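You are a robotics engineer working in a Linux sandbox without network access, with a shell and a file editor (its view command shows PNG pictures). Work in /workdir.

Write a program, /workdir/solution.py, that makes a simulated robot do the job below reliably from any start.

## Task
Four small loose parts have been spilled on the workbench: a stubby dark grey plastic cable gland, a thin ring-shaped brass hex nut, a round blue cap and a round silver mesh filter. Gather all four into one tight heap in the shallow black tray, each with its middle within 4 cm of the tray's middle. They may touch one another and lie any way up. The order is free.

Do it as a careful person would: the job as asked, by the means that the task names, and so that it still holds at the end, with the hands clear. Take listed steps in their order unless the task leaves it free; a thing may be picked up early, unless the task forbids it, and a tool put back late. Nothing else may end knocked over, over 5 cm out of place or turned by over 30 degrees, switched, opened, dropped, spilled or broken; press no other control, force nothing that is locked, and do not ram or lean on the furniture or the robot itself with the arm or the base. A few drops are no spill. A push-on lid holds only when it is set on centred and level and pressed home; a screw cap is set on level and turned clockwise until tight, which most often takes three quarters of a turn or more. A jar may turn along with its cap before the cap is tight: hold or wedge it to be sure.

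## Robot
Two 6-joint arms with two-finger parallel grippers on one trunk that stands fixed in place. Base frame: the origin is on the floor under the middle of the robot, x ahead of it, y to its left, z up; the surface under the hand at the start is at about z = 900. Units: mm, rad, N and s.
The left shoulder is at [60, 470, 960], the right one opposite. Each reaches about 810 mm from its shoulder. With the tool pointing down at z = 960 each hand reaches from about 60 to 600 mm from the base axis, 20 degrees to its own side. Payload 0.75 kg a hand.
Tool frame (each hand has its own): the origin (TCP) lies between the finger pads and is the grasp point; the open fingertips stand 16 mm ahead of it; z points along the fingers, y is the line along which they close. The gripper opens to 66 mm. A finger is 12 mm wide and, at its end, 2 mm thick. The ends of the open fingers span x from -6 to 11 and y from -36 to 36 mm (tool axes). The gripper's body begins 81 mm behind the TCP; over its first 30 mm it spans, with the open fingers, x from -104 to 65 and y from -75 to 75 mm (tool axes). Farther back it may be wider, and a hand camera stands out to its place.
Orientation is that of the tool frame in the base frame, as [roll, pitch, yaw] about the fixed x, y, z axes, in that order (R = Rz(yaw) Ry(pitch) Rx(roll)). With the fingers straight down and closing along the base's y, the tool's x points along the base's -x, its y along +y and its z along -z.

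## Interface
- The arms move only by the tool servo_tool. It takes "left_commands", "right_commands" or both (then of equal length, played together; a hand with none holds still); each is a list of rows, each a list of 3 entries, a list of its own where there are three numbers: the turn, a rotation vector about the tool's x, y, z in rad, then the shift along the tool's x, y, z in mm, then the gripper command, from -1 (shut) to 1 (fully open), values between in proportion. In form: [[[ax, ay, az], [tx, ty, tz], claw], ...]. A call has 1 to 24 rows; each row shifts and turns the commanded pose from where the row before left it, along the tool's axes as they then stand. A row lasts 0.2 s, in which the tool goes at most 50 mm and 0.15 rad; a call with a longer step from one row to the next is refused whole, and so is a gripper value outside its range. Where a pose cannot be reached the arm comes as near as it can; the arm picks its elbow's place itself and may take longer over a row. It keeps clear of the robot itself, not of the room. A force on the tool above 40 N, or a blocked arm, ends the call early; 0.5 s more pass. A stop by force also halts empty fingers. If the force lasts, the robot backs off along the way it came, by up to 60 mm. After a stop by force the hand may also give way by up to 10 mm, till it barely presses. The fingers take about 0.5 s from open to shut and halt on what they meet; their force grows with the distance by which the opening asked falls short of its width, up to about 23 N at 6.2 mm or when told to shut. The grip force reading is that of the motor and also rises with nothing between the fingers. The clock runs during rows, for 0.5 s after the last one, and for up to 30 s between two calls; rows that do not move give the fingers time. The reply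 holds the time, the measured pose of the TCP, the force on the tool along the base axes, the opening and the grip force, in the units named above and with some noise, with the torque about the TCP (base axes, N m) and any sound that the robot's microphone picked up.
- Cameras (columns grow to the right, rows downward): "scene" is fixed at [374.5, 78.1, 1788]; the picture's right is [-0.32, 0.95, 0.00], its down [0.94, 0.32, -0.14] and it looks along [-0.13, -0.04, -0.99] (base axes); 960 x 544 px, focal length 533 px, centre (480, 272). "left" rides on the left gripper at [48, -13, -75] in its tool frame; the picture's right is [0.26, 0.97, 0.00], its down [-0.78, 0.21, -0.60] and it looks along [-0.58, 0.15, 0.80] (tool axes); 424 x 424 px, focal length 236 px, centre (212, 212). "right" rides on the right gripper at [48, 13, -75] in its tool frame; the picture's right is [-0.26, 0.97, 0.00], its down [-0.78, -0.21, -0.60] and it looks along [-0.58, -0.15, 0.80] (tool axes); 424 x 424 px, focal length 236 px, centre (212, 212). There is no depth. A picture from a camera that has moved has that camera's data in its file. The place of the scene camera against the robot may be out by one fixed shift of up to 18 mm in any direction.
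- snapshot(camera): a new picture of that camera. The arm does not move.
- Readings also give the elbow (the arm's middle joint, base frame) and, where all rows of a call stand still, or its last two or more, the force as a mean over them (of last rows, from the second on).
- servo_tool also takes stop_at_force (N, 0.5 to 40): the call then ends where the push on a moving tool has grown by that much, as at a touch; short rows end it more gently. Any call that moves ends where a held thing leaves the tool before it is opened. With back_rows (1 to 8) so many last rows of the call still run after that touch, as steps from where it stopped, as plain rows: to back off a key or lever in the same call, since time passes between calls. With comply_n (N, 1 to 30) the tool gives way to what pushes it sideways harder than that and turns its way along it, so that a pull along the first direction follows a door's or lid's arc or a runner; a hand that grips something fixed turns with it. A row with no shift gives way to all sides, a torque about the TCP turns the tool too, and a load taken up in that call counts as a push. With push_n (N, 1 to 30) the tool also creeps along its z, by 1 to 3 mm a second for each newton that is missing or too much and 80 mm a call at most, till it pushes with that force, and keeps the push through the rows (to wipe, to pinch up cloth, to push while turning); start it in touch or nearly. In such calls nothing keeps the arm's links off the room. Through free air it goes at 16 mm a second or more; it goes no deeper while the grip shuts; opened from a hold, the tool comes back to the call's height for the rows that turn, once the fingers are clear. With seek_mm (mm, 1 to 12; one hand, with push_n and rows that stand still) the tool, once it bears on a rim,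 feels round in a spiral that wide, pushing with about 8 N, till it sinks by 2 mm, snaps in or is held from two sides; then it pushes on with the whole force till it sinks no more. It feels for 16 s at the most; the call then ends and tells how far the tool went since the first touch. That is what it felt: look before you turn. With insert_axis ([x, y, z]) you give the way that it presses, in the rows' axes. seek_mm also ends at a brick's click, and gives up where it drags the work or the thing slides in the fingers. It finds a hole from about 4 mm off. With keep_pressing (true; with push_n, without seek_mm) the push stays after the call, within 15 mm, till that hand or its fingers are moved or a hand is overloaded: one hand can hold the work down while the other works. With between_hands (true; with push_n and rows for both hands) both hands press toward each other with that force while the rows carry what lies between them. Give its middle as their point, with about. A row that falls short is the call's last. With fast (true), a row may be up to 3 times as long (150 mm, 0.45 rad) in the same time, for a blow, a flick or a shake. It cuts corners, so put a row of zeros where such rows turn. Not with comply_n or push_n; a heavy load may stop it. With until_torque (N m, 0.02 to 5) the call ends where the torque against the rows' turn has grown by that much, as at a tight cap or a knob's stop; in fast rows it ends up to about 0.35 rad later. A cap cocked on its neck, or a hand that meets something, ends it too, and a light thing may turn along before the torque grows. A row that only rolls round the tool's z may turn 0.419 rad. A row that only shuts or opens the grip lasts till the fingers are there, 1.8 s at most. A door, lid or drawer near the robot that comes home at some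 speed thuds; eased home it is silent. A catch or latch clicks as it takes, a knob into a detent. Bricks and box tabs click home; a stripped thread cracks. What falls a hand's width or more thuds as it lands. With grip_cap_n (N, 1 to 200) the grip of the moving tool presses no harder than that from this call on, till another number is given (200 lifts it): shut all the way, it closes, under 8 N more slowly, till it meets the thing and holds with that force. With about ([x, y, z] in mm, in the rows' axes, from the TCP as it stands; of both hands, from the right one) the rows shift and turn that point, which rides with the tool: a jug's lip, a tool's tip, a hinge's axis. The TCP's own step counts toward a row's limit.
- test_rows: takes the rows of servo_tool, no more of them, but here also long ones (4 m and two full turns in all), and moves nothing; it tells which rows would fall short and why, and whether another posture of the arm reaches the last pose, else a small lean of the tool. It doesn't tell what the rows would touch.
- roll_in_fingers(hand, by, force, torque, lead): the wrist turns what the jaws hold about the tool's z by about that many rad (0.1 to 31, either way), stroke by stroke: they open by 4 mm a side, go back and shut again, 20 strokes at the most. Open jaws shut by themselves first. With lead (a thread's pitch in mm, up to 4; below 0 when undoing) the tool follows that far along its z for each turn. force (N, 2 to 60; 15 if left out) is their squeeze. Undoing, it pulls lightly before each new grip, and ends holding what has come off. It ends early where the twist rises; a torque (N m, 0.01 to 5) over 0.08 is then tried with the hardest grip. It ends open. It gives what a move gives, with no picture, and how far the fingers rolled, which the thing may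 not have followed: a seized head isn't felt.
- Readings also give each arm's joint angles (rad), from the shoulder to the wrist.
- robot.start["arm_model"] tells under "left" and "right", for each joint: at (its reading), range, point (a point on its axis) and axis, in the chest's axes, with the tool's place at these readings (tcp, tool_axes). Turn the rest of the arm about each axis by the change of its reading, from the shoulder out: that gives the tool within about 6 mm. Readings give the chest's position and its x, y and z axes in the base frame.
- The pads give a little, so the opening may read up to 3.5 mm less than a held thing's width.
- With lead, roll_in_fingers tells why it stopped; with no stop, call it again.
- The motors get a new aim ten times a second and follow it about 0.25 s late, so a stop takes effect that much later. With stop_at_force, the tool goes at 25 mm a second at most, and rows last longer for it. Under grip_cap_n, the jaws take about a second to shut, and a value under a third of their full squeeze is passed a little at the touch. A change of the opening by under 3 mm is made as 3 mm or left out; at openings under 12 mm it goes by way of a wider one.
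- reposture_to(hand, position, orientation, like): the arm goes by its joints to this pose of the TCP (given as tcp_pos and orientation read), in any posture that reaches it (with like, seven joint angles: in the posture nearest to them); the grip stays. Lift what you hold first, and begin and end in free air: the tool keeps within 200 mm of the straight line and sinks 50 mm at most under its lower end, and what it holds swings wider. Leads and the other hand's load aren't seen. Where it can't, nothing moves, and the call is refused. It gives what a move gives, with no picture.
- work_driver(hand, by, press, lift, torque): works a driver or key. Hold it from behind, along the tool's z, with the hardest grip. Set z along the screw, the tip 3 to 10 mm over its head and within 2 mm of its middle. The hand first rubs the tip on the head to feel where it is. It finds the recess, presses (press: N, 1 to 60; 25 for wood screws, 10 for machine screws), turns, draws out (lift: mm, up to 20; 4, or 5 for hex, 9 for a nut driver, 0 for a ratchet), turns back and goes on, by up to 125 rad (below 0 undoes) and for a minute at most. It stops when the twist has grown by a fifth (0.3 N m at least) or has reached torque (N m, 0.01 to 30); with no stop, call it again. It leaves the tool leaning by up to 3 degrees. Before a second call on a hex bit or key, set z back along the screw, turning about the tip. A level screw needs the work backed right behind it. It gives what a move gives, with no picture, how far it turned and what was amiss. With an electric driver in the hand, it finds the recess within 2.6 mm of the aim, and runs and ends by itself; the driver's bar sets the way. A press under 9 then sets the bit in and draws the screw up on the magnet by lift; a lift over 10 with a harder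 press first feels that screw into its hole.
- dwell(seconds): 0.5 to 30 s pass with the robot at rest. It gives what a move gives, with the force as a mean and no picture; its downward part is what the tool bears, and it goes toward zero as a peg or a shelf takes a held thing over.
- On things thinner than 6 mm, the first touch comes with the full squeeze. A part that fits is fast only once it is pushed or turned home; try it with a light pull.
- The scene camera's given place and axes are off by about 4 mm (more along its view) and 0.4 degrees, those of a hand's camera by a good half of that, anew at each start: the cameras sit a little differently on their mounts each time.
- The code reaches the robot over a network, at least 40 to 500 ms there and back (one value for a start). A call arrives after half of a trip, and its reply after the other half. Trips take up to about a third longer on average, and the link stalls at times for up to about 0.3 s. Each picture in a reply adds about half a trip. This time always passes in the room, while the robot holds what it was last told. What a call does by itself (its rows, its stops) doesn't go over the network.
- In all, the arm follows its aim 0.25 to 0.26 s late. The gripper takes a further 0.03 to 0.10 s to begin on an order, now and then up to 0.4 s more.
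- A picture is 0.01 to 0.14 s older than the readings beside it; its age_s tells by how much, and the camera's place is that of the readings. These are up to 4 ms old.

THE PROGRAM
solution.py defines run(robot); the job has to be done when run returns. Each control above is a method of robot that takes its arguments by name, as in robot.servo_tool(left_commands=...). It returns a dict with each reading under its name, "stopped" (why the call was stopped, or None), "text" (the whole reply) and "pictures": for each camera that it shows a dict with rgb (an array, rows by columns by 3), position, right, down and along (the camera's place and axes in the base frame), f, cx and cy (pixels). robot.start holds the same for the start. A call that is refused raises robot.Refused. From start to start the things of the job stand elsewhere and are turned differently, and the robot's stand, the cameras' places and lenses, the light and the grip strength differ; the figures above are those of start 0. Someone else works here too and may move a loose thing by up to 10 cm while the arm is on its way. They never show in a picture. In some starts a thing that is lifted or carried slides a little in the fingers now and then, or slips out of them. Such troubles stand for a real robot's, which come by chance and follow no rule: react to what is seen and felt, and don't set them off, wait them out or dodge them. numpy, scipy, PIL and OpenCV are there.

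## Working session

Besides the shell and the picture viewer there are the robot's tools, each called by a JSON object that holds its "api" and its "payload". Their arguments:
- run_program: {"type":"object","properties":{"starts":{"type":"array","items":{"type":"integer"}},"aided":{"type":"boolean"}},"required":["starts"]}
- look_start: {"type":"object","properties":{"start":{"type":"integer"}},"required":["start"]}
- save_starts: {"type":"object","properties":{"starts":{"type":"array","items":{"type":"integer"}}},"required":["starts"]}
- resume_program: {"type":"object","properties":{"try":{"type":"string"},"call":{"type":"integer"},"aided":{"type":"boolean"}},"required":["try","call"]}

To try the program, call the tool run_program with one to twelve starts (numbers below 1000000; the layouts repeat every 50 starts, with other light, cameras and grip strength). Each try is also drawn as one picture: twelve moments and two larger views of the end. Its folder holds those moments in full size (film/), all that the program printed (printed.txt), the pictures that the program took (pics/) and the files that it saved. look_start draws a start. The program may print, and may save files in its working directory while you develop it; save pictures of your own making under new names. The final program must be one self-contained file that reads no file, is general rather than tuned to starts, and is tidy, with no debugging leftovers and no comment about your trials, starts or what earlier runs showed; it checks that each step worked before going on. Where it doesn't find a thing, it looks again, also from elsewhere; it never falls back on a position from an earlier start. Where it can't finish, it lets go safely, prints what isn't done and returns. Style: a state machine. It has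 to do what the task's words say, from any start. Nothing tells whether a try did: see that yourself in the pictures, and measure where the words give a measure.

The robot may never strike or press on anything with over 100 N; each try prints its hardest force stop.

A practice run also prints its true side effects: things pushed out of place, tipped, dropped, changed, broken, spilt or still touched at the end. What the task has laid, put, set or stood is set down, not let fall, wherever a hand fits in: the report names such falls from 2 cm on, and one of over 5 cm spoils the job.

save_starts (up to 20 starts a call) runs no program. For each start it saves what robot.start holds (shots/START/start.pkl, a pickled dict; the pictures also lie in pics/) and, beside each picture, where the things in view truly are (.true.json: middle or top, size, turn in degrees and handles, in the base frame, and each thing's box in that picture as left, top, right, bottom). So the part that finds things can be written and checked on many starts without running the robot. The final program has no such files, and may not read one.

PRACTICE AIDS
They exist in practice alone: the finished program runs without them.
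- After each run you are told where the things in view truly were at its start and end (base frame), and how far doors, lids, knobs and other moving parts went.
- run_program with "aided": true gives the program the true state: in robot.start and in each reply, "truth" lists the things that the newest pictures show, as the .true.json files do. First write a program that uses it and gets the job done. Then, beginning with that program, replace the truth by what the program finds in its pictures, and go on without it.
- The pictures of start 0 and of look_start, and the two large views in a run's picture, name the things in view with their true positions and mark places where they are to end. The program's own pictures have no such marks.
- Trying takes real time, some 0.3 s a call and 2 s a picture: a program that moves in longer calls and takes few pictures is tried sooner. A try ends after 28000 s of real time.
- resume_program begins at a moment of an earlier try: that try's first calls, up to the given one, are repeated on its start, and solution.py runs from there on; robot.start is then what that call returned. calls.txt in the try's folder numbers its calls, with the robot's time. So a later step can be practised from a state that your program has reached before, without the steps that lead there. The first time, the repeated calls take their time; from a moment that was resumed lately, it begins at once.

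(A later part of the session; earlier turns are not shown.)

View /workdir/runs/003_start0/film.png

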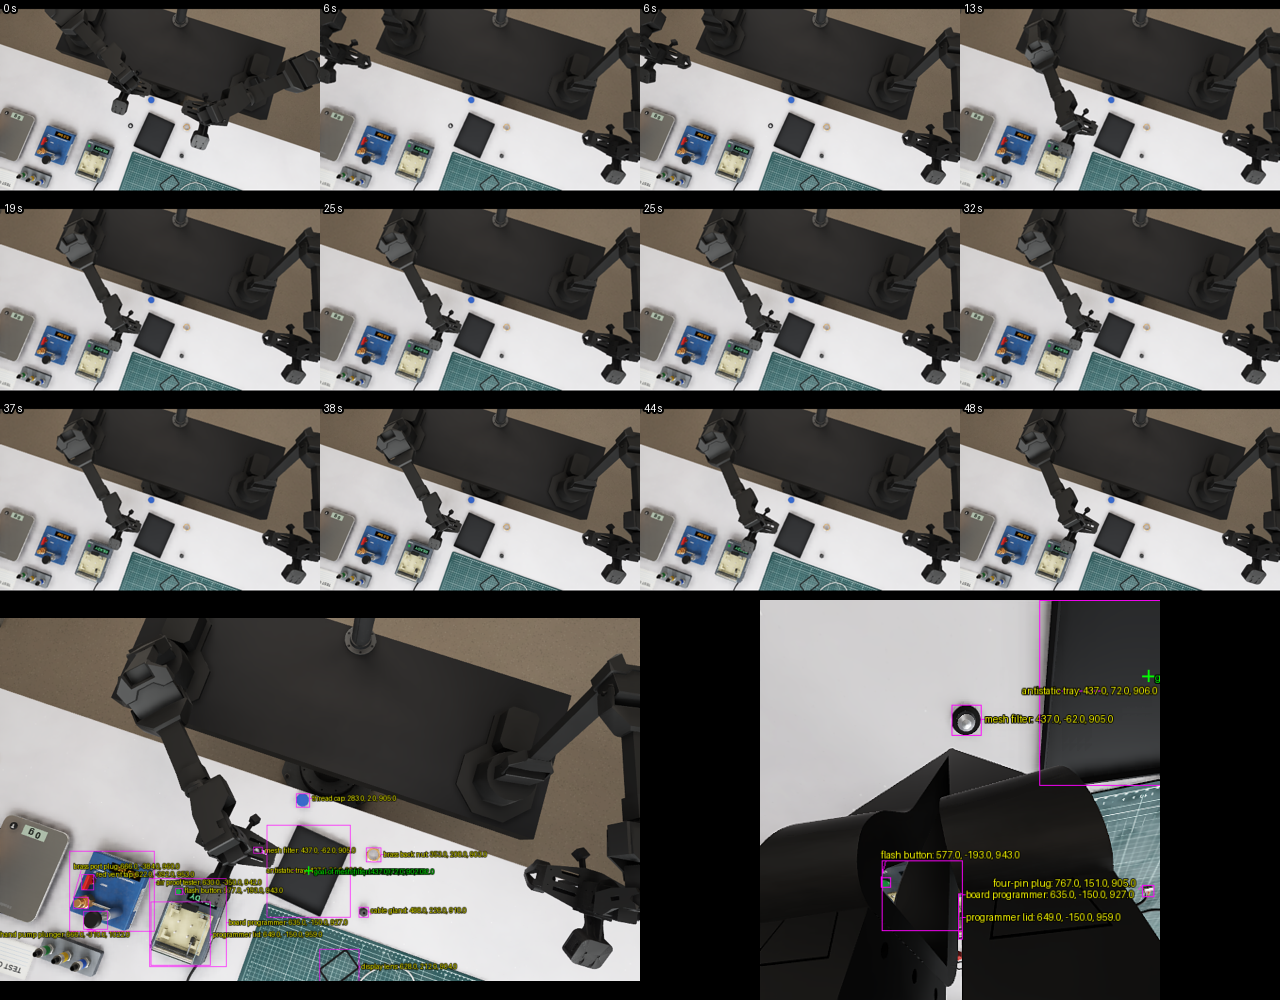

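View /tmp/a.png

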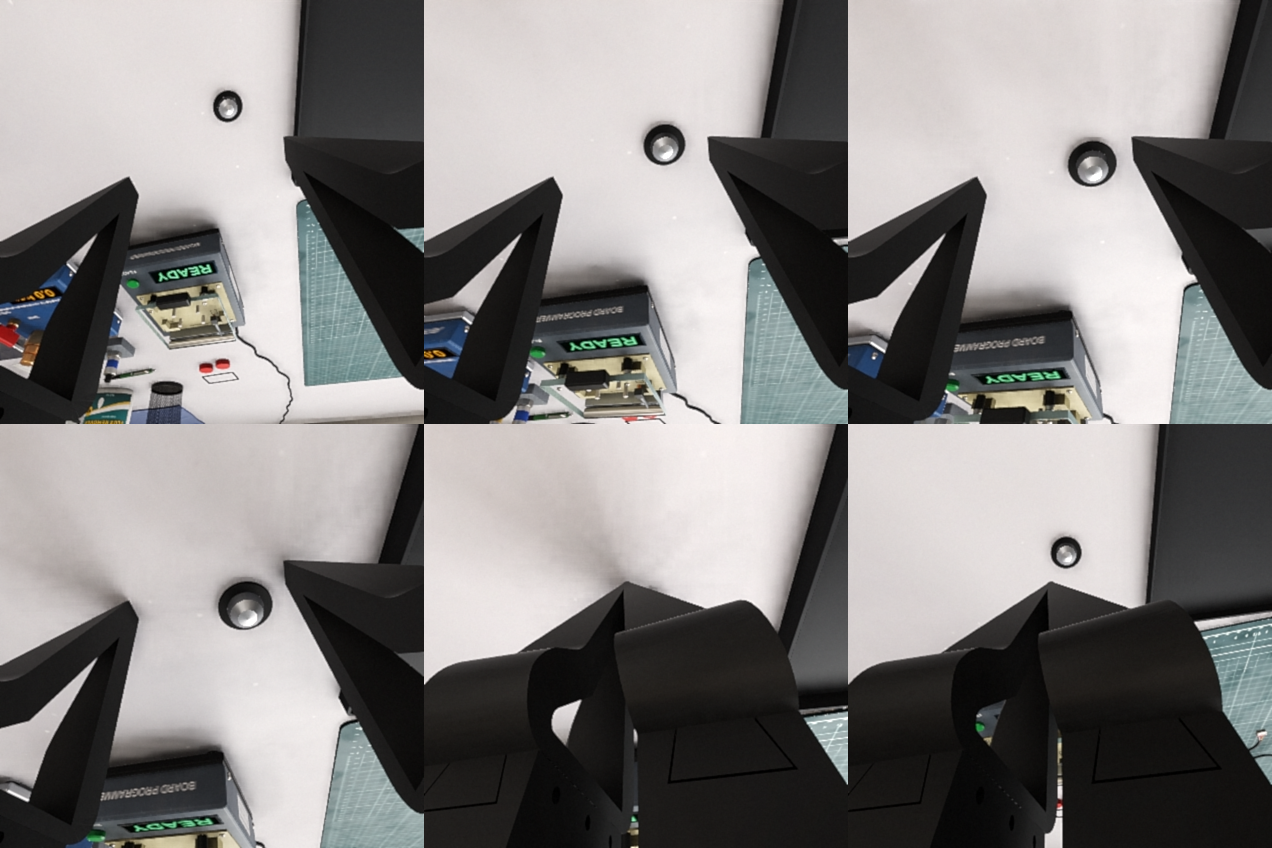

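```bash
cd /workdir; cat > probe_head.py <<'E'
import numpy as np, pickle, time
from scipy.spatial.transform import Rotation as Rot
LOG=[]
DOWN=np.diag([-1.,1,-1])
def pose(r,h): return np.array(r[h+'_tcp_pos']), Rot.from_euler('xyz',r[h+'_orientation']).as_matrix()
class P:
    def __init__(s,robot):
        s.robot=robot; r=robot.start
        s.cmd={h:pose(r,h) for h in('left','right')}
        s.T={x['name']:x for x in r.get('truth',[]) if 'centre' in x}
        LOG.append(('start',None,None,None,r))
    def rows(s,h,p,R,g,n=None,still=0):
        p0,R0=s.cmd[h]
        rv=Rot.from_matrix(R0.T@R).as_rotvec()
        if n is None: n=int(max(1,np.ceil(np.linalg.norm(p-p0)/35),np.ceil(np.linalg.norm(rv)/.12)))
        out=[];Rc=R0
        for i in range(n):
            out.append([list(map(float,rv/n)),list(map(float,Rc.T@(p-p0)/n)),g])
            Rc=Rc@Rot.from_rotvec(rv/n).as_matrix()
        out+=[[[0,0,0],[0,0,0],g]]*still
        s.cmd[h]=(np.array(p,float),R)
        return out
    def go(s,h,p,R=DOWN,g=1,n=None,still=0,tag='',**k):
        p=np.array(p,float)
        r=s.robot.servo_tool(**{h+'_commands':s.rows(h,p,R,g,n,still)},**k)
        q,Q=pose(r,h)
        print(tag,h[0],'t',r['clock'],'cmd',np.round(p,1),'err',np.round(q-p,1),'rot',np.round(np.degrees(Rot.from_matrix(Q@R.T).as_rotvec()),1),'F',r[h+'_ft_force'],'w',r[h+'_gripper_width'],r[h+'_finger_force'],r['stopped'] or '')
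        LOG.append((tag,h,p,R,r)); s.last=r
        return r
    def snap(s,c,tag=''):
        r=s.robot.snapshot(camera=c); LOG.append((tag,c,None,None,r)); return r
E
cp probe_head.py solution.py; cat >> solution.py <<'E'
def run(robot):
    s=P(robot)
    try:
        s.go('left',s.cmd['left'][0],s.cmd['left'][1],n=1,tag='zero')
        s.go('right',s.cmd['right'][0],s.cmd['right'][1],n=1,tag='zero')
        s.go('left',[300,500,1100]); s.go('right',[300,-450,1100])
        rng=np.random.default_rng(1)
        for h,sg in(('right',-1),('left',1)):
            c=np.array([420,sg*60,1040.])
            s.go(h,c)
            for ax in range(3):
                for d in [4,8,12,20,30,26,22,18,10,0,-10,-30,-20,0]:
                    p=c.copy(); p[ax]+=d
                    s.go(h,p,tag='ax%d'%ax)
            for k in range(25):
                s.go(h,[rng.uniform(290,520),sg*rng.uniform(-100,330),rng.uniform(1020,1100)],tag='rnd')
            s.go(h,[300,sg*450,1100])
    finally:
        pickle.dump(LOG,open('log.pkl','wb'))
E
```

```text
(no output)
```

{"api": "run_program", "payload": {"starts": [0,1]}}

```text
start 0: the program ran to its end; ended at 234 s after 142 calls; force stops 0; side effects: none; picture: runs/004_start0/film.png
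truly, at the start (base frame, mm): brass back nut middle [353.0, 208.0, 903.0], turned -172.0 degrees; antistatic tray top [437.0, 72.0, 902.0], turned 174.0 degrees; cable gland middle [488.0, 226.0, 910.0], turned 105.0 degrees; thread cap middle [283.0, 2.0, 905.0], turned 159.0 degrees; mesh filter middle [434.0, -52.0, 905.0], turned 91.0 degrees; antistatic tray middle [437.0, 72.0, 906.0], turned 174.0 degrees; flash button middle [577.0, -193.0, 943.0], slid to -0.0 (shut 0.0, open 2.0); programmer lid middle [649.0, -150.0, 959.0], turned to -0.0 degrees (shut 0.0, open 105.0); board programmer middle [635.0, -150.0, 927.0], turned -90.0 degrees; display lens middle [628.0, 212.0, 904.0], turned 145.0 degrees
truly, at the end (base frame, mm): brass back nut middle [353.0, 208.0, 903.0], turned -172.0 degrees; antistatic tray top [437.0, 72.0, 902.0], turned 174.0 degrees; cable gland middle [488.0, 226.0, 910.0], turned 105.0 degrees; thread cap middle [283.0, 2.0, 905.0], turned 159.0 degrees; mesh filter middle [434.0, -52.0, 905.0], turned 91.0 degrees; bench scale tare button middle [569.0, -635.0, 919.0], slid to -0.0 (shut 0.0, open 2.0); top stock drawer middle [499.0, -670.0, 779.0], slid to 0.0 (shut 0.0, open 475.0)
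truly, parts that move: flash button slides from 0 (shut) to 2 (open) mm: -0 at the start, -0 to -0 on the way, -0 at the end; programmer lid turns from 0 (shut) to 105 (open) degrees: -0 at the start, -0 to -0 on the way, -0 at the end; red vent tap turns from 0 (shut) to 90 (open) degrees: 90 at the start, 90 to 90 on the way, 90 at the end; bench scale tare button slides from 0 (shut) to 2 (open) mm: -0 at the start, -0 to -0 on the way, -0 at the end; hand pump plunger slides from 0 (shut) to 35 (open) mm: -0 at the start, -0 to -0 on the way, -0 at the end; top stock drawer slides from 0 (shut) to 475 (open) mm: 0 at the start, 0 to 0 on the way, 0 at the end
, -9.9, 4.3] w 66.0 0.1 
rnd l t 193.1 cmd [ 449.   -23.2 1051.7] err [-87.4 148.  -23.4] rot [-0.2 -0.1 -0. ] F [-12.4, 13.7, -8.3] w 66.0 0.1 
rnd l t 195.2 cmd [ 291.3   12.9 1053.7] err [-79.7 145.9 -29.2] rot [0.9 0.4 0.1] F [6.3, -12.7, 5.0] w 66.0 0.1 
rnd l t 197.2 cmd [ 314.4  172.3 1050.4] err [-80.8 142.7 -26. ] rot [-0.1  0.  -0.1] F [8.6, -8.5, 2.1] w 66.0 0.0 
rnd l t 199.2 cmd [ 456.8  181.2 1054.5] err [-86.2 146.4 -24.5] rot [-0.4 -0.1  0. ] F [-11.5, 5.2, -7.0] w 66.0 0.1 
rnd l t 200.6 cmd [ 489.5  171.8 1084.8] err [-86.4 148.  -24.5] rot [-0.4 -0.1  0. ] F [-13.0, 5.0, -7.2] w 66.0 0.0 
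rnd l t 202.4 cmd [ 368.6  133.8 1035.7] err [-79.6 147.7 -28.1] rot [0.3 0.8 0.1] F [11.3, -7.8, 4.0] w 66.0 0.0 
rnd l t 204.6 cmd [ 519.1    4.6 1040.5] err [-83.6 148.6 -23.2] rot [-0.3  0.1 -0. ] F [-14.9, 13.8, -7.9] w 66.0 0.1 
rnd l t 207.0 cmd [ 306.8   10.9 1081.1] err [-79.1 146.  -26.9] rot [0.5 0.2 0.1] F [8.3, -12.7, 3.1] w 66.0 0.1 
rnd l t 209.0 cmd [ 450.5  -44.7 1050.1] err [-84.8 146.  -23.2] rot [-0.1 -0.2 -0. ] F [-13.1, 14.5, -9.0] w 66.0 0.1 
rnd l t 211.5 cmd [ 386.8  185.9 1056.5] err [-80.5 143.8 -26.5] rot [ 0.1  0.7 -0.1] F [10.7, -7.4, 5.1] w 66.0 0.1 
rnd l t 213.1 cmd [ 424.9  261.1 1078.1] err [-86.4 142.9 -26.1] rot [-0.5 -0.1 -0.1] F [-10.3, 1.5, -7.8] w 66.0 0.0 
rnd l t 215.3 cmd [ 374.    92.8 1049.4] err [-84.8 151.6 -20.8] rot [-0.1  0.2  0.1] F [-8.4, 8.9, -4.0] w 66.0 0.0 
rnd l t 217.1 cmd [ 315.2  -12.6 1042.7] err [-81.4 149.6 -20.3] rot [-0.3 -0.2  0.1] F [-6.4, 12.5, -6.6] w 66.0 0.0 
rnd l t 218.8 cmd [ 362.3   34.6 1066.1] err [-81.7 146.1 -33. ] rot [ 1.1  0.8 -0. ] F [-0.1, -1.3, -8.4] w 66.0 0.0 
rnd l t 221.3 cmd [ 513.5  233.1 1083.3] err [-86.4 146.1 -24.8] rot [-0.5 -0.   0. ] F [-14.5, 2.3, -7.4] w 66.0 0.1 
rnd l t 223.0 cmd [ 464.6  156.7 1093.4] err [-78.7 150.2 -32.7] rot [-0.   0.9  0.1] F [15.3, -6.7, 3.6] w 66.0 0.0 
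rnd l t 224.6 cmd [ 448.6  115.2 1026.2] err [-80.7 147.5 -18.6] rot [-0.7 -0.3  0.1] F [1.9, 0.1, 6.8] w 66.0 0.1 
rnd l t 226.4 cmd [ 402.3   -8.5 1030.6] err [-82.2 150.4 -21.7] rot [-0.3 -0.1 -0. ] F [-9.5, 12.3, -6.4] w 66.0 0.0 
rnd l t 229.0 cmd [ 406.4  237.6 1043.6] err [-82.  146.4 -25.5] rot [-0.3  0.4 -0.1] F [12.6, -4.6, 1.4] w 66.0 0.0 
rnd l t 230.8 cmd [ 466.8  126.  1031.9] err [-85.6 151.4 -24.3] rot [-0.4 -0.   0.1] F [-10.3, 6.6, -5.9] w 66.0 0.1 
 l t 234.1 cmd [ 300.  450. 1100.] err [-83.  147.6 -30.1] rot [-1.3  0.  -0.1] F [-3.3, -3.3, -8.1] w 66.0 0.1

start 1: the program ran to its end; ended at 174 s after 142 calls; force stops 0; side effects: none; picture: runs/004_start1/film.png
truly, at the start (base frame, mm): brass back nut middle [541.0, 164.0, 903.0], turned -55.0 degrees; antistatic tray top [506.0, 9.0, 902.0], turned -96.0 degrees; cable gland middle [528.0, 221.0, 910.0], turned 149.0 degrees; thread cap middle [375.0, 9.0, 905.0], turned 99.0 degrees; mesh filter middle [424.0, -181.0, 905.0], turned -7.0 degrees; antistatic tray middle [506.0, 9.0, 906.0], turned -96.0 degrees; failed resin print middle [627.0, 914.0, 917.0], turned -65.0 degrees; flash button middle [627.0, -293.0, 943.0], slid to -0.0 (shut 0.0, open 2.0)
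truly, at the end (base frame, mm): brass back nut middle [541.0, 164.0, 903.0], turned -55.0 degrees; antistatic tray top [506.0, 9.0, 902.0], turned -96.0 degrees; cable gland middle [528.0, 221.0, 910.0], turned 149.0 degrees; thread cap middle [375.0, 9.0, 905.0], turned 99.0 degrees; mesh filter middle [424.0, -181.0, 905.0], turned -7.0 degrees
truly, parts that move: flash button slides from 0 (shut) to 2 (open) mm: -0 at the start, -0 to -0 on the way, -0 at the end; hand pump plunger slides from 0 (shut) to 35 (open) mm: -0 at the start, -0 to -0 on the way, -0 at the end; programmer lid turns from 0 (shut) to 105 (open) degrees: -0 at the start, -0 to -0 on the way, -0 at the end; brass union nut turns from 0 (shut) to 360 (open) degrees: -0 at the start, -0 to -0 on the way, -0 at the end
] rot [2.3 0.4 0.1] F [8.8, -11.0, 3.4] w 65.9 0.0 
rnd l t 141.3 cmd [ 449.   -23.2 1051.7] err [-85.2 144.4 -31.3] rot [ 1.4 -0.1  0.2] F [-12.3, 12.9, -7.2] w 65.9 0.1 
rnd l t 142.9 cmd [ 291.3   12.9 1053.7] err [-78.8 141.3 -37. ] rot [2.5 0.2 0.1] F [7.0, -14.0, 4.9] w 65.9 0.0 
rnd l t 144.5 cmd [ 314.4  172.3 1050.4] err [-81.  138.7 -29.4] rot [1.4 0.  0. ] F [8.1, -9.0, 3.1] w 65.9 0.0 
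rnd l t 146.1 cmd [ 456.8  181.2 1054.5] err [-85.  143.7 -28.3] rot [ 1.2 -0.1  0.1] F [-10.8, 4.9, -6.1] w 65.9 0.1 
rnd l t 147.1 cmd [ 489.5  171.8 1084.8] err [-85.3 143.1 -28.1] rot [1.2 0.  0.1] F [-13.8, 5.2, -7.6] w 65.9 0.1 
rnd l t 148.5 cmd [ 368.6  133.8 1035.7] err [-79.  143.7 -31.4] rot [1.9 0.7 0.2] F [11.8, -8.0, 3.6] w 65.9 0.0 
rnd l t 150.3 cmd [ 519.1    4.6 1040.5] err [-83.5 147.2 -31.3] rot [1.4 0.  0.3] F [-15.3, 14.7, -7.5] w 65.9 0.1 
rnd l t 152.3 cmd [ 306.8   10.9 1081.1] err [-77.7 139.7 -36.6] rot [2.2 0.1 0.1] F [8.3, -13.4, 3.0] w 65.9 0.1 
rnd l t 153.9 cmd [ 450.5  -44.7 1050.1] err [-84.  144.6 -31.6] rot [ 1.5 -0.1  0.2] F [-13.5, 15.5, -8.6] w 65.9 0.0 
rnd l t 155.9 cmd [ 386.8  185.9 1056.5] err [-80.3 139.4 -31.5] rot [1.7 0.7 0.1] F [10.0, -6.6, 4.9] w 65.9 0.0 
rnd l t 157.1 cmd [ 424.9  261.1 1078.1] err [-85.1 141.1 -28.4] rot [ 1.2  0.3 -0. ] F [-7.7, 1.6, -7.8] w 65.9 0.0 
rnd l t 158.9 cmd [ 374.    92.8 1049.4] err [-85.1 147.6 -29. ] rot [1.5 0.2 0.2] F [-7.7, 9.0, -5.0] w 65.9 0.0 
rnd l t 160.3 cmd [ 315.2  -12.6 1042.7] err [-81.4 146.8 -32.4] rot [ 1.3 -0.3  0.1] F [-6.2, 13.0, -5.1] w 65.9 0.0 
rnd l t 161.5 cmd [ 362.3   34.6 1066.1] err [-84.4 141.5 -42.7] rot [2.7 0.9 0.1] F [-0.4, -0.9, -9.0] w 65.9 0.0 
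rnd l t 163.7 cmd [ 513.5  233.1 1083.3] err [-85.5 141.7 -27. ] rot [1.1 0.1 0.1] F [-14.6, 3.7, -8.6] w 65.9 0.1 
rnd l t 164.9 cmd [ 464.6  156.7 1093.4] err [-77.5 141.4 -35.1] rot [1.5 0.8 0.2] F [15.4, -6.9, 4.3] w 65.9 0.2 
rnd l t 166.1 cmd [ 448.6  115.2 1026.2] err [-81.6 144.8 -23.1] rot [ 0.9 -0.4  0.2] F [3.6, 0.5, 6.3] w 65.9 0.1 
rnd l t 167.5 cmd [ 402.3   -8.5 1030.6] err [-82.1 146.9 -31.5] rot [ 1.4 -0.1  0.1] F [-10.0, 13.1, -5.6] w 65.9 0.0 
rnd l t 169.7 cmd [ 406.4  237.6 1043.6] err [-80.5 140.4 -30.6] rot [ 1.2  0.4 -0. ] F [11.2, -5.2, 2.5] w 65.9 0.0 
rnd l t 171.1 cmd [ 466.8  126.  1031.9] err [-85.1 147.1 -29.6] rot [1.1 0.  0.1] F [-10.9, 8.2, -5.4] w 65.9 0.2 
 l t 173.9 cmd [ 300.  450. 1100.] err [-84.7 141.  -27.4] rot [ 0.4  0.2 -0.1] F [-4.5, -2.4, -8.3] w 65.9 0.0
```

```bash
cd /workdir; head -125 runs/004_start0/printed.txt | cut -c1-150 | sed 's/ w 66.0 0.[0-9]//'
```

```text
zero l t 1.0 cmd [ 292.3  200.8 1112.7] err [ 0.   0.1 -0.1] rot [ 0.  -0.   0.1] F [2.1, -2.3, 1.9] 
zero r t 2.2 cmd [ 282.   -68.2 1070.5] err [ 0.  -0.1 -0.2] rot [0. 0. 0.] F [3.3, 6.2, 4.4] 
 l t 5.0 cmd [ 300.  500. 1100.] err [ 1.3 -0.3 -1. ] rot [-0.4  0.4 -0.1] F [-1.9, -1.6, 0.6] 
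 r t 8.3 cmd [ 300. -450. 1100.] err [ 2.2 -2.9 -5.6] rot [ 0.7  0.5 -0. ] F [12.3, 1.9, 6.4] 
 r t 11.8 cmd [ 420.  -60. 1040.] err [ -2.9 -10.5   5.4] rot [ 0.6 -0.2  0. ] F [-9.5, -10.9, -4.1] 
ax0 r t 13.0 cmd [ 424.  -60. 1040.] err [ -6.6 -10.    4.6] rot [ 0.6 -0.2  0. ] F [-7.1, -8.4, -1.3] 
ax0 r t 14.2 cmd [ 428.  -60. 1040.] err [-10.5 -10.    4.7] rot [ 0.6 -0.2  0. ] F [-7.1, -6.3, -2.0] 
ax0 r t 15.5 cmd [ 432.  -60. 1040.] err [-13.8 -10.2   4.7] rot [ 0.7 -0.2  0. ] F [-6.2, -6.0, -1.0] 
ax0 r t 16.7 cmd [ 440.  -60. 1040.] err [-20.2 -10.6   2.6] rot [ 0.6 -0.1 -0.1] F [-6.7, -6.5, -1.8] 
ax0 r t 17.9 cmd [ 450.  -60. 1040.] err [-29.5 -11.2   2.7] rot [ 0.6 -0.1 -0.1] F [-5.8, -5.4, -0.5] 
ax0 r t 19.1 cmd [ 446.  -60. 1040.] err [-26.  -11.5 -18.6] rot [-1.1  1.4 -0.1] F [20.4, 20.4, 6.5] 
ax0 r t 20.3 cmd [ 442.  -60. 1040.] err [-24.8 -11.3 -18.1] rot [-1.   1.4 -0.1] F [22.5, 23.4, 8.3] 
ax0 r t 21.5 cmd [ 438.  -60. 1040.] err [-25.2 -10.8 -17.9] rot [-1.   1.4 -0.1] F [24.4, 26.0, 9.0] 
ax0 r t 22.8 cmd [ 430.  -60. 1040.] err [-25.3 -10.6 -16.5] rot [-1.   1.3 -0.1] F [23.2, 25.3, 9.9] 
ax0 r t 24.0 cmd [ 420.  -60. 1040.] err [-26.1 -10.5 -15.8] rot [-1.   1.3 -0. ] F [22.0, 24.3, 10.2] 
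ax0 r t 25.2 cmd [ 410.  -60. 1040.] err [-25.7 -10.6 -16.4] rot [-1.   1.3 -0.1] F [18.2, 22.9, 8.7] 
ax0 r t 26.4 cmd [ 390.  -60. 1040.] err [-26.9  -9.6 -15.1] rot [-0.9  1.1 -0.1] F [17.9, 22.6, 8.5] 
ax0 r t 27.6 cmd [ 400.  -60. 1040.] err [-31.2 -10.5  -4. ] rot [ 0.1  0.4 -0.1] F [-10.9, -13.9, -10.2] 
ax0 r t 28.8 cmd [ 420.  -60. 1040.] err [-30.6 -10.5   2. ] rot [ 0.6 -0.1 -0.1] F [-17.2, -19.8, -11.1] 
ax1 r t 30.0 cmd [ 420.  -56. 1040.] err [-29.  -12.4   2.7] rot [ 0.7 -0.1 -0.1] F [-17.8, -22.4, -12.1] 
ax1 r t 31.2 cmd [ 420.  -52. 1040.] err [-28.1 -13.5   2. ] rot [ 0.7 -0.1 -0.1] F [-18.3, -22.9, -12.2] 
ax1 r t 32.5 cmd [ 420.  -48. 1040.] err [-28.7 -13.8   1.9] rot [ 0.7 -0.1 -0.1] F [-17.7, -22.9, -12.3] 
ax1 r t 33.7 cmd [ 420.  -40. 1040.] err [-27.9 -13.1   1.7] rot [ 0.6 -0.1 -0.1] F [-16.4, -21.5, -10.8] 
ax1 r t 34.9 cmd [ 420.  -30. 1040.] err [-27.5 -18.1   2. ] rot [ 0.6 -0.1 -0. ] F [-9.3, -13.1, -4.5] 
ax1 r t 36.2 cmd [ 420.  -34. 1040.] err [-27.4 -13.6 -18.8] rot [-1.2  1.4 -0. ] F [17.4, 23.1, 6.6] 
ax1 r t 37.4 cmd [ 420.  -38. 1040.] err [-27.5 -13.3 -17.7] rot [-1.1  1.3 -0.1] F [21.4, 26.4, 9.8] 
ax1 r t 38.6 cmd [ 420.  -42. 1040.] err [-28.5 -13.6 -17. ] rot [-1.1  1.3 -0.1] F [20.6, 26.7, 9.5] 
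ax1 r t 39.8 cmd [ 420.  -50. 1040.] err [-28.4 -14.  -17.4] rot [-1.   1.3 -0.2] F [21.1, 25.6, 9.9] 
ax1 r t 41.0 cmd [ 420.  -60. 1040.] err [-29.  -13.8 -16. ] rot [-0.9  1.2 -0.1] F [20.4, 24.7, 8.2] 
ax1 r t 42.2 cmd [ 420.  -70. 1040.] err [-29.  -15.1 -14.9] rot [-0.9  1.2 -0.1] F [19.4, 22.9, 9.2] 
ax1 r t 43.5 cmd [ 420.  -90. 1040.] err [-27.3 -14.4 -14.5] rot [-0.8  1.2 -0.1] F [17.7, 20.5, 7.2] 
ax1 r t 44.7 cmd [ 420.  -80. 1040.] err [-28.1 -19.   -1.4] rot [0.5 0.1 0. ] F [-13.7, -16.0, -9.8] 
ax1 r t 45.9 cmd [ 420.  -60. 1040.] err [-28.  -19.3   0.7] rot [ 0.7 -0.1 -0.1] F [-15.8, -19.6, -10.6] 
ax2 r t 47.2 cmd [ 420.  -60. 1044.] err [-28.3 -18.7   1.1] rot [ 0.7 -0.1 -0.1] F [-17.0, -21.0, -11.5] 
ax2 r t 48.5 cmd [ 420.  -60. 1048.] err [-29.  -19.1   1.7] rot [ 0.6 -0.1 -0. ] F [-18.0, -20.1, -12.2] 
ax2 r t 49.9 cmd [ 420.  -60. 1052.] err [-29.2 -18.9   1.5] rot [ 0.7 -0.1 -0. ] F [-16.8, -22.5, -12.0] 
ax2 r t 51.1 cmd [ 420.  -60. 1060.] err [-30.7 -19.1   1.8] rot [ 0.7 -0.1 -0. ] F [-17.1, -20.8, -13.0] 
ax2 r t 52.3 cmd [ 420.  -60. 1070.] err [-30.2 -18.6   1.1] rot [ 0.7 -0.1 -0. ] F [-16.4, -20.5, -13.3] 
ax2 r t 53.5 cmd [ 420.  -60. 1066.] err [-29.7 -17.9   2.8] rot [ 0.7 -0.1 -0. ] F [4.7, 5.7, 8.6] 
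ax2 r t 54.7 cmd [ 420.  -60. 1062.] err [-28.9 -17.1  -1.8] rot [0.2 0.2 0. ] F [9.6, 11.7, 8.5] 
ax2 r t 56.0 cmd [ 420.  -60. 1058.] err [-28.6 -16.3  -6.9] rot [-0.2  0.7 -0. ] F [12.7, 16.1, 9.5] 
ax2 r t 57.2 cmd [ 420.  -60. 1050.] err [-27.4 -15.4 -15.4] rot [-0.9  1.2  0. ] F [21.1, 25.5, 9.9] 
ax2 r t 58.5 cmd [ 420.  -60. 1040.] err [-27.1 -14.8 -15.4] rot [-1.   1.3 -0. ] F [21.7, 24.4, 9.4] 
ax2 r t 59.7 cmd [ 420.  -60. 1030.] err [-27.2 -15.  -15.8] rot [-1.   1.3 -0.1] F [20.4, 25.1, 8.7] 
ax2 r t 60.9 cmd [ 420.  -60. 1010.] err [-27.  -14.7 -15.9] rot [-1.   1.3 -0.1] F [18.9, 23.0, 6.3] 
ax2 r t 62.1 cmd [ 420.  -60. 1020.] err [-27.6 -15.7 -21. ] rot [-1.2  1.5 -0.1] F [-0.3, 0.1, -7.1] 
ax2 r t 63.3 cmd [ 420.  -60. 1040.] err [-28.1 -16.8 -10.1] rot [-0.4  0.8  0. ] F [-6.9, -7.8, -8.9] 
rnd r t 66.0 cmd [ 407.7 -308.7 1031.5] err [-27.1 -13.6  -9.4] rot [0.3 1.2 0. ] F [14.4, 7.5, 5.5] 
rnd r t 68.7 cmd [ 508.2  -34.1 1053.9] err [-48.6 -80.4  -6.1] rot [ 0.8 -0.  -0. ] F [-7.1, -7.6, -2.0] 
rnd r t 70.2 cmd [ 480.4  -76.  1064. ] err [-48.9 -75.7 -20.1] rot [-0.4  1.5 -0.1] F [19.7, 16.7, 9.1] 
rnd r t 72.7 cmd [ 296.3 -224.  1063.1] err [-45.9 -76.   -5.1] rot [ 0.7  0.2 -0.1] F [9.2, 6.9, 4.3] 
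rnd r t 74.3 cmd [ 365.8 -239.  1044.3] err [-56.2 -78.4  -5.2] rot [ 0.7  0.1 -0.1] F [-9.2, -4.9, -5.3] 
rnd r t 77.2 cmd [ 394.3   42.4 1052.2] err [-50.7 -80.   -1.6] rot [ 0.6 -0.1  0. ] F [-13.8, -24.0, -11.8] 
rnd r t 78.8 cmd [ 336.8  -12.8 1080. ] err [-47.5 -77.  -16.3] rot [-0.7  0.7  0. ] F [11.9, 17.3, 7.5] 
rnd r t 80.4 cmd [ 354.5 -108.6 1098.5] err [-50.8 -74.7 -13.2] rot [-0.4  0.7 -0. ] F [10.8, 12.7, 7.9] 
rnd r t 82.7 cmd [ 511.2 -211.7 1063.3] err [-56.3 -81.2  -6.1] rot [ 0.8  0.2 -0.1] F [-14.9, -6.0, -7.6] 
rnd r t 85.5 cmd [ 353.7   30.9 1097.6] err [-48.1 -82.5  -4.3] rot [ 0.7 -0.1 -0. ] F [-12.5, -20.9, -13.9] 
rnd r t 86.9 cmd [ 408.7   50.2 1069.9] err [-59.  -83.2  -3.3] rot [ 0.6 -0.1 -0.1] F [-7.0, -10.5, -3.6] 
rnd r t 89.4 cmd [ 468.6 -163.6 1093.4] err [-54.  -80.2 -12.2] rot [-0.1  1.3 -0.1] F [17.0, 10.5, 8.4] 
rnd r t 91.6 cmd [ 299.1 -127.3 1056.7] err [-53.1 -82.1  -7. ] rot [-0.2  0.6 -0.2] F [8.0, 10.9, 5.2] 
rnd r t 93.0 cmd [ 304.3 -175.8 1088.2] err [-54.4 -77.   -9.4] rot [ 0.4  0.1 -0.1] F [9.0, 9.6, 4.9] 
rnd r t 95.2 cmd [ 426.4  -11.8 1087.2] err [-54.6 -83.6  -1.8] rot [ 0.6 -0.1  0. ] F [-14.6, -18.2, -12.1] 
rnd r t 97.0 cmd [ 407.2 -119.7 1080.2] err [-55.4 -78.  -11.4] rot [-0.3  1.  -0.1] F [12.3, 12.8, 6.1] 
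rnd r t 99.0 cmd [ 324.  -252.4 1074.7] err [-52.9 -76.7  -6. ] rot [0.6 0.2 0. ] F [10.2, 7.0, 3.9] 
rnd r t 102.1 cmd [ 471.    17.6 1084.2] err [ -66.2 -103.5   -3.8] rot [ 0.8 -0.1  0. ] F [-6.9, -9.0, -3.1] 
rnd r t 104.1 cmd [ 334.    64.9 1088.4] err [-64.1 -99.8 -17.1] rot [-1.1  0.7  0. ] F [11.9, 24.6, 10.0] 
rnd r t 107.3 cmd [ 488.1 -276.9 1057.8] err [ -69.2 -101.4   -8. ] rot [ 0.8  0.7 -0. ] F [-3.8, 0.4, -0.7] 
rnd r t 111.0 cmd [ 353.    97.  1071.7] err [ -68.4 -105.3    0.7] rot [ 0.6 -0.2  0. ] F [-11.5, -23.8, -12.5] 
rnd r t 114.2 cmd [ 455.6 -259.3 1042.6] err [ -68.7 -101.4   -8.9] rot [ 0.5  1.3 -0. ] F [14.7, 5.1, 5.8] 
rnd r t 116.2 cmd [ 339.5 -174.9 1084.4] err [ -68.3 -104.9  -10.8] rot [ 0.2  0.8 -0.2] F [4.6, 3.1, -4.7] 
rnd r t 119.0 cmd [ 511.6   35.3 1058.6] err [ -86.1 -123.3    0.7] rot [ 0.8 -0.  -0. ] F [-5.4, -7.1, -1.6] 
rnd r t 120.9 cmd [ 495.8  -81.8 1067.2] err [ -83.  -119.8  -13.9] rot [-0.3  1.3 -0.1] F [17.0, 13.2, 6.5] 
 r t 124.3 cmd [ 300. -450. 1100.] err [ -84.6 -122.6   -7.7] rot [1.8 0.2 0.1] F [4.2, -1.8, -1.9] 
 l t 128.4 cmd [ 420.   60. 1040.] err [-1.6 11.3  3.2] rot [-0.2 -0.   0.1] F [-6.6, 9.3, -2.2] 
ax0 l t 129.6 cmd [ 424.   60. 1040.] err [-5.3 11.   2.6] rot [-0.2  0.  -0. ] F [-6.0, 6.3, -0.4] 
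ax0 l t 130.8 cmd [ 428.   60. 1040.] err [-9.2 11.1  2.8] rot [-0.2 -0.   0.1] F [-4.7, 4.4, 0.1] 
ax0 l t 132.1 cmd [ 432.   60. 1040.] err [-11.   11.8   1.4] rot [-0.3 -0.1 -0. ] F [-3.9, 3.2, 1.0] 
ax0 l t 133.3 cmd [ 440.   60. 1040.] err [-18.8  11.8   1.1] rot [-0.3 -0.1 -0. ] F [-3.0, 1.9, 0.9] 
ax0 l t 134.5 cmd [ 450.   60. 1040.] err [-27.4  12.8   0.8] rot [-0.3 -0.1 -0. ] F [-3.3, 3.0, 1.6] 
ax0 l t 135.7 cmd [ 446.   60. 1040.] err [-23.7  13.1 -19.8] rot [1.5 1.6 0.1] F [16.2, -17.8, 3.1] 
ax0 l t 136.9 cmd [ 442.   60. 1040.] err [-23.4  12.9 -18.5] rot [1.4 1.5 0.1] F [20.9, -22.3, 8.9] 
ax0 l t 138.1 cmd [ 438.   60. 1040.] err [-22.6  13.7 -17.6] rot [1.4 1.5 0.1] F [22.5, -24.4, 9.3] 
ax0 l t 139.3 cmd [ 430.   60. 1040.] err [-22.9  13.3 -17.3] rot [ 1.4  1.4 -0.1] F [23.5, -25.3, 10.0] 
ax0 l t 140.5 cmd [ 420.   60. 1040.] err [-23.3  13.6 -16.3] rot [ 1.4  1.4 -0.1] F [21.7, -24.2, 9.8] 
ax0 l t 141.7 cmd [ 410.   60. 1040.] err [-22.5  14.5 -16.5] rot [1.4 1.3 0.1] F [20.2, -24.3, 9.0] 
ax0 l t 142.9 cmd [ 390.   60. 1040.] err [-21.9  15.  -14.4] rot [1.4 1.2 0.1] F [18.2, -22.8, 8.1] 
ax0 l t 144.2 cmd [ 400.   60. 1040.] err [-27.8  14.6  -3.5] rot [ 0.2  0.3 -0. ] F [-12.8, 15.2, -9.7] 
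ax0 l t 145.4 cmd [ 420.   60. 1040.] err [-28.8  13.9   0.7] rot [-0.2 -0.   0.1] F [-17.7, 19.8, -11.7] 
ax1 l t 146.7 cmd [ 420.   64. 1040.] err [-27.7  12.   -5.7] rot [0.5 0.5 0. ] F [10.2, -14.8, 8.7] 
ax1 l t 147.9 cmd [ 420.   68. 1040.] err [-25.9  11.8 -13.3] rot [1.2 1.1 0. ] F [17.8, -22.0, 9.3] 
ax1 l t 149.1 cmd [ 420.   72. 1040.] err [-25.9  11.4 -16.9] rot [1.4 1.3 0. ] F [20.1, -24.3, 9.0] 
ax1 l t 150.3 cmd [ 420.   80. 1040.] err [-26.2  11.2 -16.5] rot [1.3 1.3 0.1] F [19.2, -22.3, 7.6] 
ax1 l t 151.6 cmd [ 420.   90. 1040.] err [-25.6  11.7 -15.5] rot [1.3 1.3 0. ] F [18.1, -21.4, 8.1] 
ax1 l t 153.0 cmd [ 420.   86. 1040.] err [-24.3  14.7  -9.5] rot [ 0.7  0.8 -0. ] F [-7.4, 9.3, -9.4] 
ax1 l t 154.2 cmd [ 420.   82. 1040.] err [-25.2  16.2  -4.4] rot [0.3 0.5 0.1] F [-11.6, 14.0, -9.6] 
ax1 l t 155.5 cmd [ 420.   78. 1040.] err [-26.1  16.1   1. ] rot [-0.2 -0.1  0.1] F [-15.3, 19.9, -10.1] 
ax1 l t 156.7 cmd [ 420.   70. 1040.] err [-26.6  16.3   0.6] rot [-0.2  0.  -0. ] F [-16.6, 20.3, -11.1] 
ax1 l t 157.9 cmd [ 420.   60. 1040.] err [-24.6  15.5   1.3] rot [-0.2 -0.1 -0. ] F [-16.9, 21.6, -11.4] 
ax1 l t 159.1 cmd [ 420.   50. 1040.] err [-25.9  15.6   0.5] rot [-0.2 -0.   0.1] F [-17.7, 22.8, -12.4] 
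ax1 l t 160.3 cmd [ 420.   30. 1040.] err [-25.6  20.2   2.2] rot [-0.2 -0.1  0.1] F [-5.4, 8.3, -1.3] 
ax1 l t 161.6 cmd [ 420.   40. 1040.] err [-26.1  14.9 -17.6] rot [1.5 1.3 0. ] F [18.4, -22.4, 8.0] 
ax1 l t 162.8 cmd [ 420.   60. 1040.] err [-26.4  15.9 -15.7] rot [1.3 1.2 0.1] F [19.0, -23.4, 9.2] 
ax2 l t 164.0 cmd [ 420.   60. 1044.] err [-26.5  16.7 -17. ] rot [1.3 1.2 0. ] F [-3.6, 3.0, -9.1] 
ax2 l t 165.2 cmd [ 420.   60. 1048.] err [-26.7  17.4 -14.7] rot [1.1 1.  0. ] F [-5.7, 7.4, -9.9] 
ax2 l t 166.4 cmd [ 420.   60. 1052.] err [-26.8  17.7 -11.3] rot [0.8 0.7 0. ] F [-8.7, 10.3, -9.7] 
ax2 l t 167.7 cmd [ 420.   60. 1060.] err [-27.5  19.9 -10.8] rot [ 0.7  0.7 -0. ] F [-10.2, 10.2, -9.6] 
ax2 l t 168.9 cmd [ 420.   60. 1070.] err [-28.1  20.7  -0.2] rot [-0.2 -0.1  0. ] F [-18.6, 20.8, -12.5] 
ax2 l t 170.2 cmd [ 420.   60. 1066.] err [-27.4  19.9  -3.8] rot [0.2 0.3 0. ] F [8.2, -9.8, 9.8] 
ax2 l t 171.4 cmd [ 420.   60. 1062.] err [-26.5  19.1  -9. ] rot [ 0.6  0.6 -0. ] F [13.5, -15.3, 9.8] 
ax2 l t 172.6 cmd [ 420.   60. 1058.] err [-26.   18.5 -13.1] rot [1.  1.  0.1] F [16.9, -21.5, 10.4] 
ax2 l t 173.8 cmd [ 420.   60. 1050.] err [-25.9  18.6 -17.3] rot [1.5 1.3 0.1] F [21.2, -25.8, 10.3] 
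ax2 l t 175.0 cmd [ 420.   60. 1040.] err [-25.5  18.4 -17.1] rot [ 1.5  1.4 -0.1] F [20.7, -25.6, 9.8] 
ax2 l t 176.2 cmd [ 420.   60. 1030.] err [-25.4  18.7 -17.5] rot [ 1.5  1.3 -0.1] F [20.0, -24.4, 8.4] 
ax2 l t 177.5 cmd [ 420.   60. 1010.] err [-24.6  18.1 -17. ] rot [1.5 1.4 0.1] F [19.8, -23.9, 5.1] 
ax2 l t 178.7 cmd [ 420.   60. 1020.] err [-25.   18.3 -16.3] rot [1.2 1.1 0.1] F [-4.6, 4.4, -8.1] 
ax2 l t 179.9 cmd [ 420.   60. 1040.] err [-25.6  18.8  -7.3] rot [0.4 0.4 0. ] F [-11.8, 12.8, -8.8] 
rnd l t 182.1 cmd [ 295.6  189.6 1093.5] err [-24.8  15.8  -6.5] rot [ 0.2  0.3 -0. ] F [9.2, -10.6, 4.7] 
rnd l t 184.3 cmd [ 480.2  280.8 1072.8] err [-28.8  19.3  -3.5] rot [-0.4 -0.   0.1] F [-15.7, 6.9, -8.8] 
rnd l t 186.3 cmd [ 346.5  230.5 1036.9] err [-22.   18.   -6.9] rot [0.5 1.  0.1] F [11.9, -9.0, 5.0] 
rnd l t 188.6 cmd [ 481.2  -73.  1086. ] err [-79.5 146.8 -19.5] rot [-0.2 -0.1 -0. ] F [-6.3, 8.3, -3.1] 
rnd l t 191.0 cmd [ 327.8   61.3 1045.3] err [-81.7 143.4 -25.6] rot [0.7 0.6 0.1] F [7.9, -9.9, 4.3] 
rnd l t 193.1 cmd [ 449.   -23.2 1051.7] err [-87.4 148.  -23.4] rot [-0.2 -0.1 -0. ] F [-12.4, 13.7, -8.3] 
rnd l t 195.2 cmd [ 291.3   12.9 1053.7] err [-79.7 145.9 -29.2] rot [0.9 0.4 0.1] F [6.3, -12.7, 5.0] 
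rnd l t 197.2 cmd [ 314.4  172.3 1050.4] err [-80.8 142.7 -26. ] rot [-0.1  0.  -0.1] F [8.6, -8.5, 2.1] 
rnd l t 199.2 cmd [ 456.8  181.2 1054.5] err [-86.2 146.4 -24.5] rot [-0.4 -0.1  0. ] F [-11.5, 5.2, -7.0] 
```

```bash
cd /workdir; cat > fitcam.py <<'E'
import pickle, json, numpy as np
from scipy.spatial.transform import Rotation as Rot
from scipy.optimize import least_squares
def proj(cam,P,w=np.zeros(3),t=np.zeros(3),piv=None):
    R=np.array([cam['right'],cam['down'],cam['along']]).T; c=np.array(cam['position'])
    D=Rot.from_rotvec(w).as_matrix()
    if piv is None: piv=c
    c=piv+D@(c-piv)+t; R=D@R
    q=(np.atleast_2d(P)-c)@R
    return np.c_[q[:,0]/q[:,2]*cam['f']+cam['cx'],q[:,1]/q[:,2]*cam['f']+cam['cy']]
def corners(x):
    s=np.array(x['size'])/2; a=np.radians(x['yaw'])
    C=np.array([[i,j,k] for i in(-1,1) for j in(-1,1) for k in (-1,1)])*s
    return C@Rot.from_euler('z',a).as_matrix().T+x['centre']
if __name__=='__main__':
  for i in range(30):
    s=pickle.load(open(f'shots/{i}/start.pkl','rb'))
    for h in('left','right'):
        cam=s['pictures'][h]
        T=[x for x in json.load(open(f'shots/{i}/pics/000_{h}.true.json'))['things'] if 'box' in x and 'size' in x and x['tilt']==0]
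        tcp=np.array(s[h+'_tcp_pos'])
        def res(v):
            o=[]
            for x in T:
                b=np.array(x['box'],float)
                u=proj(cam,corners(x),v[:3],v[3:],tcp)
                d=np.r_[u.min(0),u.max(0)]-b
                ok=(b>0)&(b<423)
                if x['name'] in('antistatic tray','display lens'): o+=list(d[ok])
                elif x['name'] in('brass back nut','cable gland','thread cap','mesh filter') and ok.all(): o+=list((d[:2]+d[2:])/2*1.5)
                elif ok.all():o+=list((d[:2]+d[2:])/2*.3)
            return np.r_[o,v[3:]/15]
        n=len(res(np.zeros(6)))-3
        if n<10: continue
        f=least_squares(res,np.zeros(6),loss='soft_l1',x_scale=[.01]*3+[1]*3)
        d=tcp[:2]-[60,470 if h=='left' else -470]; a=np.arctan2(d[1],d[0]); Z=Rot.from_euler('z',-a).as_matrix()
        print(i,h[0],n,'rms %.2f'%np.sqrt(np.mean(f.fun**2)),'rot(rad,tan,z)',np.round(np.degrees(Z@f.x[:3]),1),'shift',np.round(Z@f.x[3:],1),'r',round(np.hypot(*d)))
E
python3 fitcam.py
```

```text
0 l 12 rms 0.80 rot(rad,tan,z) [-3.   1.1  1.5] shift [-7.3  2.   1.7] r 356
2 l 14 rms 0.81 rot(rad,tan,z) [ 0.7 -1.2 -3.3] shift [-2.8 -7.   3.7] r 432
2 r 10 rms 0.34 rot(rad,tan,z) [-4.8 -0.2  0.2] shift [7.4 4.3 7.5] r 402
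3 l 11 rms 1.03 rot(rad,tan,z) [-1.6  1.4  1. ] shift [-8.7  8.3  4.1] r 428
4 l 12 rms 3.52 rot(rad,tan,z) [-3.3 -4.7 -3.8] shift [ -8.4  11.3 -21.3] r 368
5 l 11 rms 0.95 rot(rad,tan,z) [1.1 1.1 3.3] shift [ -3.5 -10.7   2.9] r 370
6 l 11 rms 9.20 rot(rad,tan,z) [ 5.9  7.1 -2.4] shift [  8.  -22.7 -12.2] r 413
6 r 10 rms 2.65 rot(rad,tan,z) [0.1 4.9 5.2] shift [ 5.9 11.3 31.8] r 387
9 l 13 rms 0.71 rot(rad,tan,z) [ 1.1 -1.7  0.9] shift [ 5.4 -3.6  0.5] r 396
10 l 12 rms 0.69 rot(rad,tan,z) [ 1.5 -1.  -1.2] shift [-2.2  1.5  0.6] r 358
11 l 16 rms 1.98 rot(rad,tan,z) [-6.  -1.2  2. ] shift [-6.8 -1.5  4. ] r 322
12 l 12 rms 0.56 rot(rad,tan,z) [ 0.1 -0.2  4.1] shift [-3.  -2.3  2. ] r 408
13 l 13 rms 6.45 rot(rad,tan,z) [-0.3 -1.1 -0.7] shift [-5.5  9.6 -1.8] r 378
13 r 14 rms 13.10 rot(rad,tan,z) [ 0.1 -3.9 10.3] shift [-12.4 -14.1   8.2] r 501
15 l 11 rms 0.68 rot(rad,tan,z) [1.2 1.7 1.4] shift [-3.1  5.7  5.2] r 370
15 r 12 rms 5.16 rot(rad,tan,z) [-17.2   6.3  -1. ] shift [ 22.8  33.6 -30.2] r 478
16 l 14 rms 6.77 rot(rad,tan,z) [ 2.9 -1.2 -0.6] shift [ 0.4  1.6 -1.9] r 389
16 r 12 rms 8.80 rot(rad,tan,z) [11.9  3.1  4.7] shift [ 13.2  29.9 110.8] r 458
17 r 10 rms 1.67 rot(rad,tan,z) [2.1 0.4 3.1] shift [-7.5 -1.4  4.8] r 452
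18 l 12 rms 1.56 rot(rad,tan,z) [-4.9 -1.6 -1.6] shift [-11.4  20.9  12.1] r 358
18 r 14 rms 7.85 rot(rad,tan,z) [10.9  0.7  4.8] shift [  0.  -22.   33.4] r 487
19 l 14 rms 11.65 rot(rad,tan,z) [ 1.2 -1.7 -0. ] shift [-5.1  9.1  4.8] r 366
20 l 13 rms 0.79 rot(rad,tan,z) [ 1.8  0.5 -3.7] shift [0.7 0.3 1.8] r 395
20 r 10 rms 4.41 rot(rad,tan,z) [ 3.7 -2.1 -0.3] shift [-9.8  8.  29.6] r 412
21 l 12 rms 4.42 rot(rad,tan,z) [-4.8  1.  -5.9] shift [-1.8 -3.9 52.1] r 453
21 r 15 rms 6.01 rot(rad,tan,z) [2.1 3.8 1.5] shift [ 9.9  2.7 14.5] r 384
22 r 14 rms 4.29 rot(rad,tan,z) [1.2 0.9 3.1] shift [-11.3   7.2  25.6] r 454
26 l 11 rms 0.99 rot(rad,tan,z) [-3.7  0.6 -0. ] shift [-3.2 18.4  8. ] r 304
28 r 10 rms 15.40 rot(rad,tan,z) [ 0.5  1.2 -4.4] shift [-0.2  0.3  0.8] r 436
29 l 13 rms 21.52 rot(rad,tan,z) [-2.2 -1.4  2.1] shift [-7.6  3.5  3.4] r 340
29 r 12 rms 4.47 rot(rad,tan,z) [ 4.5 -2.5 -0.3] shift [-4.7  3.2 -1.7] r 449
```

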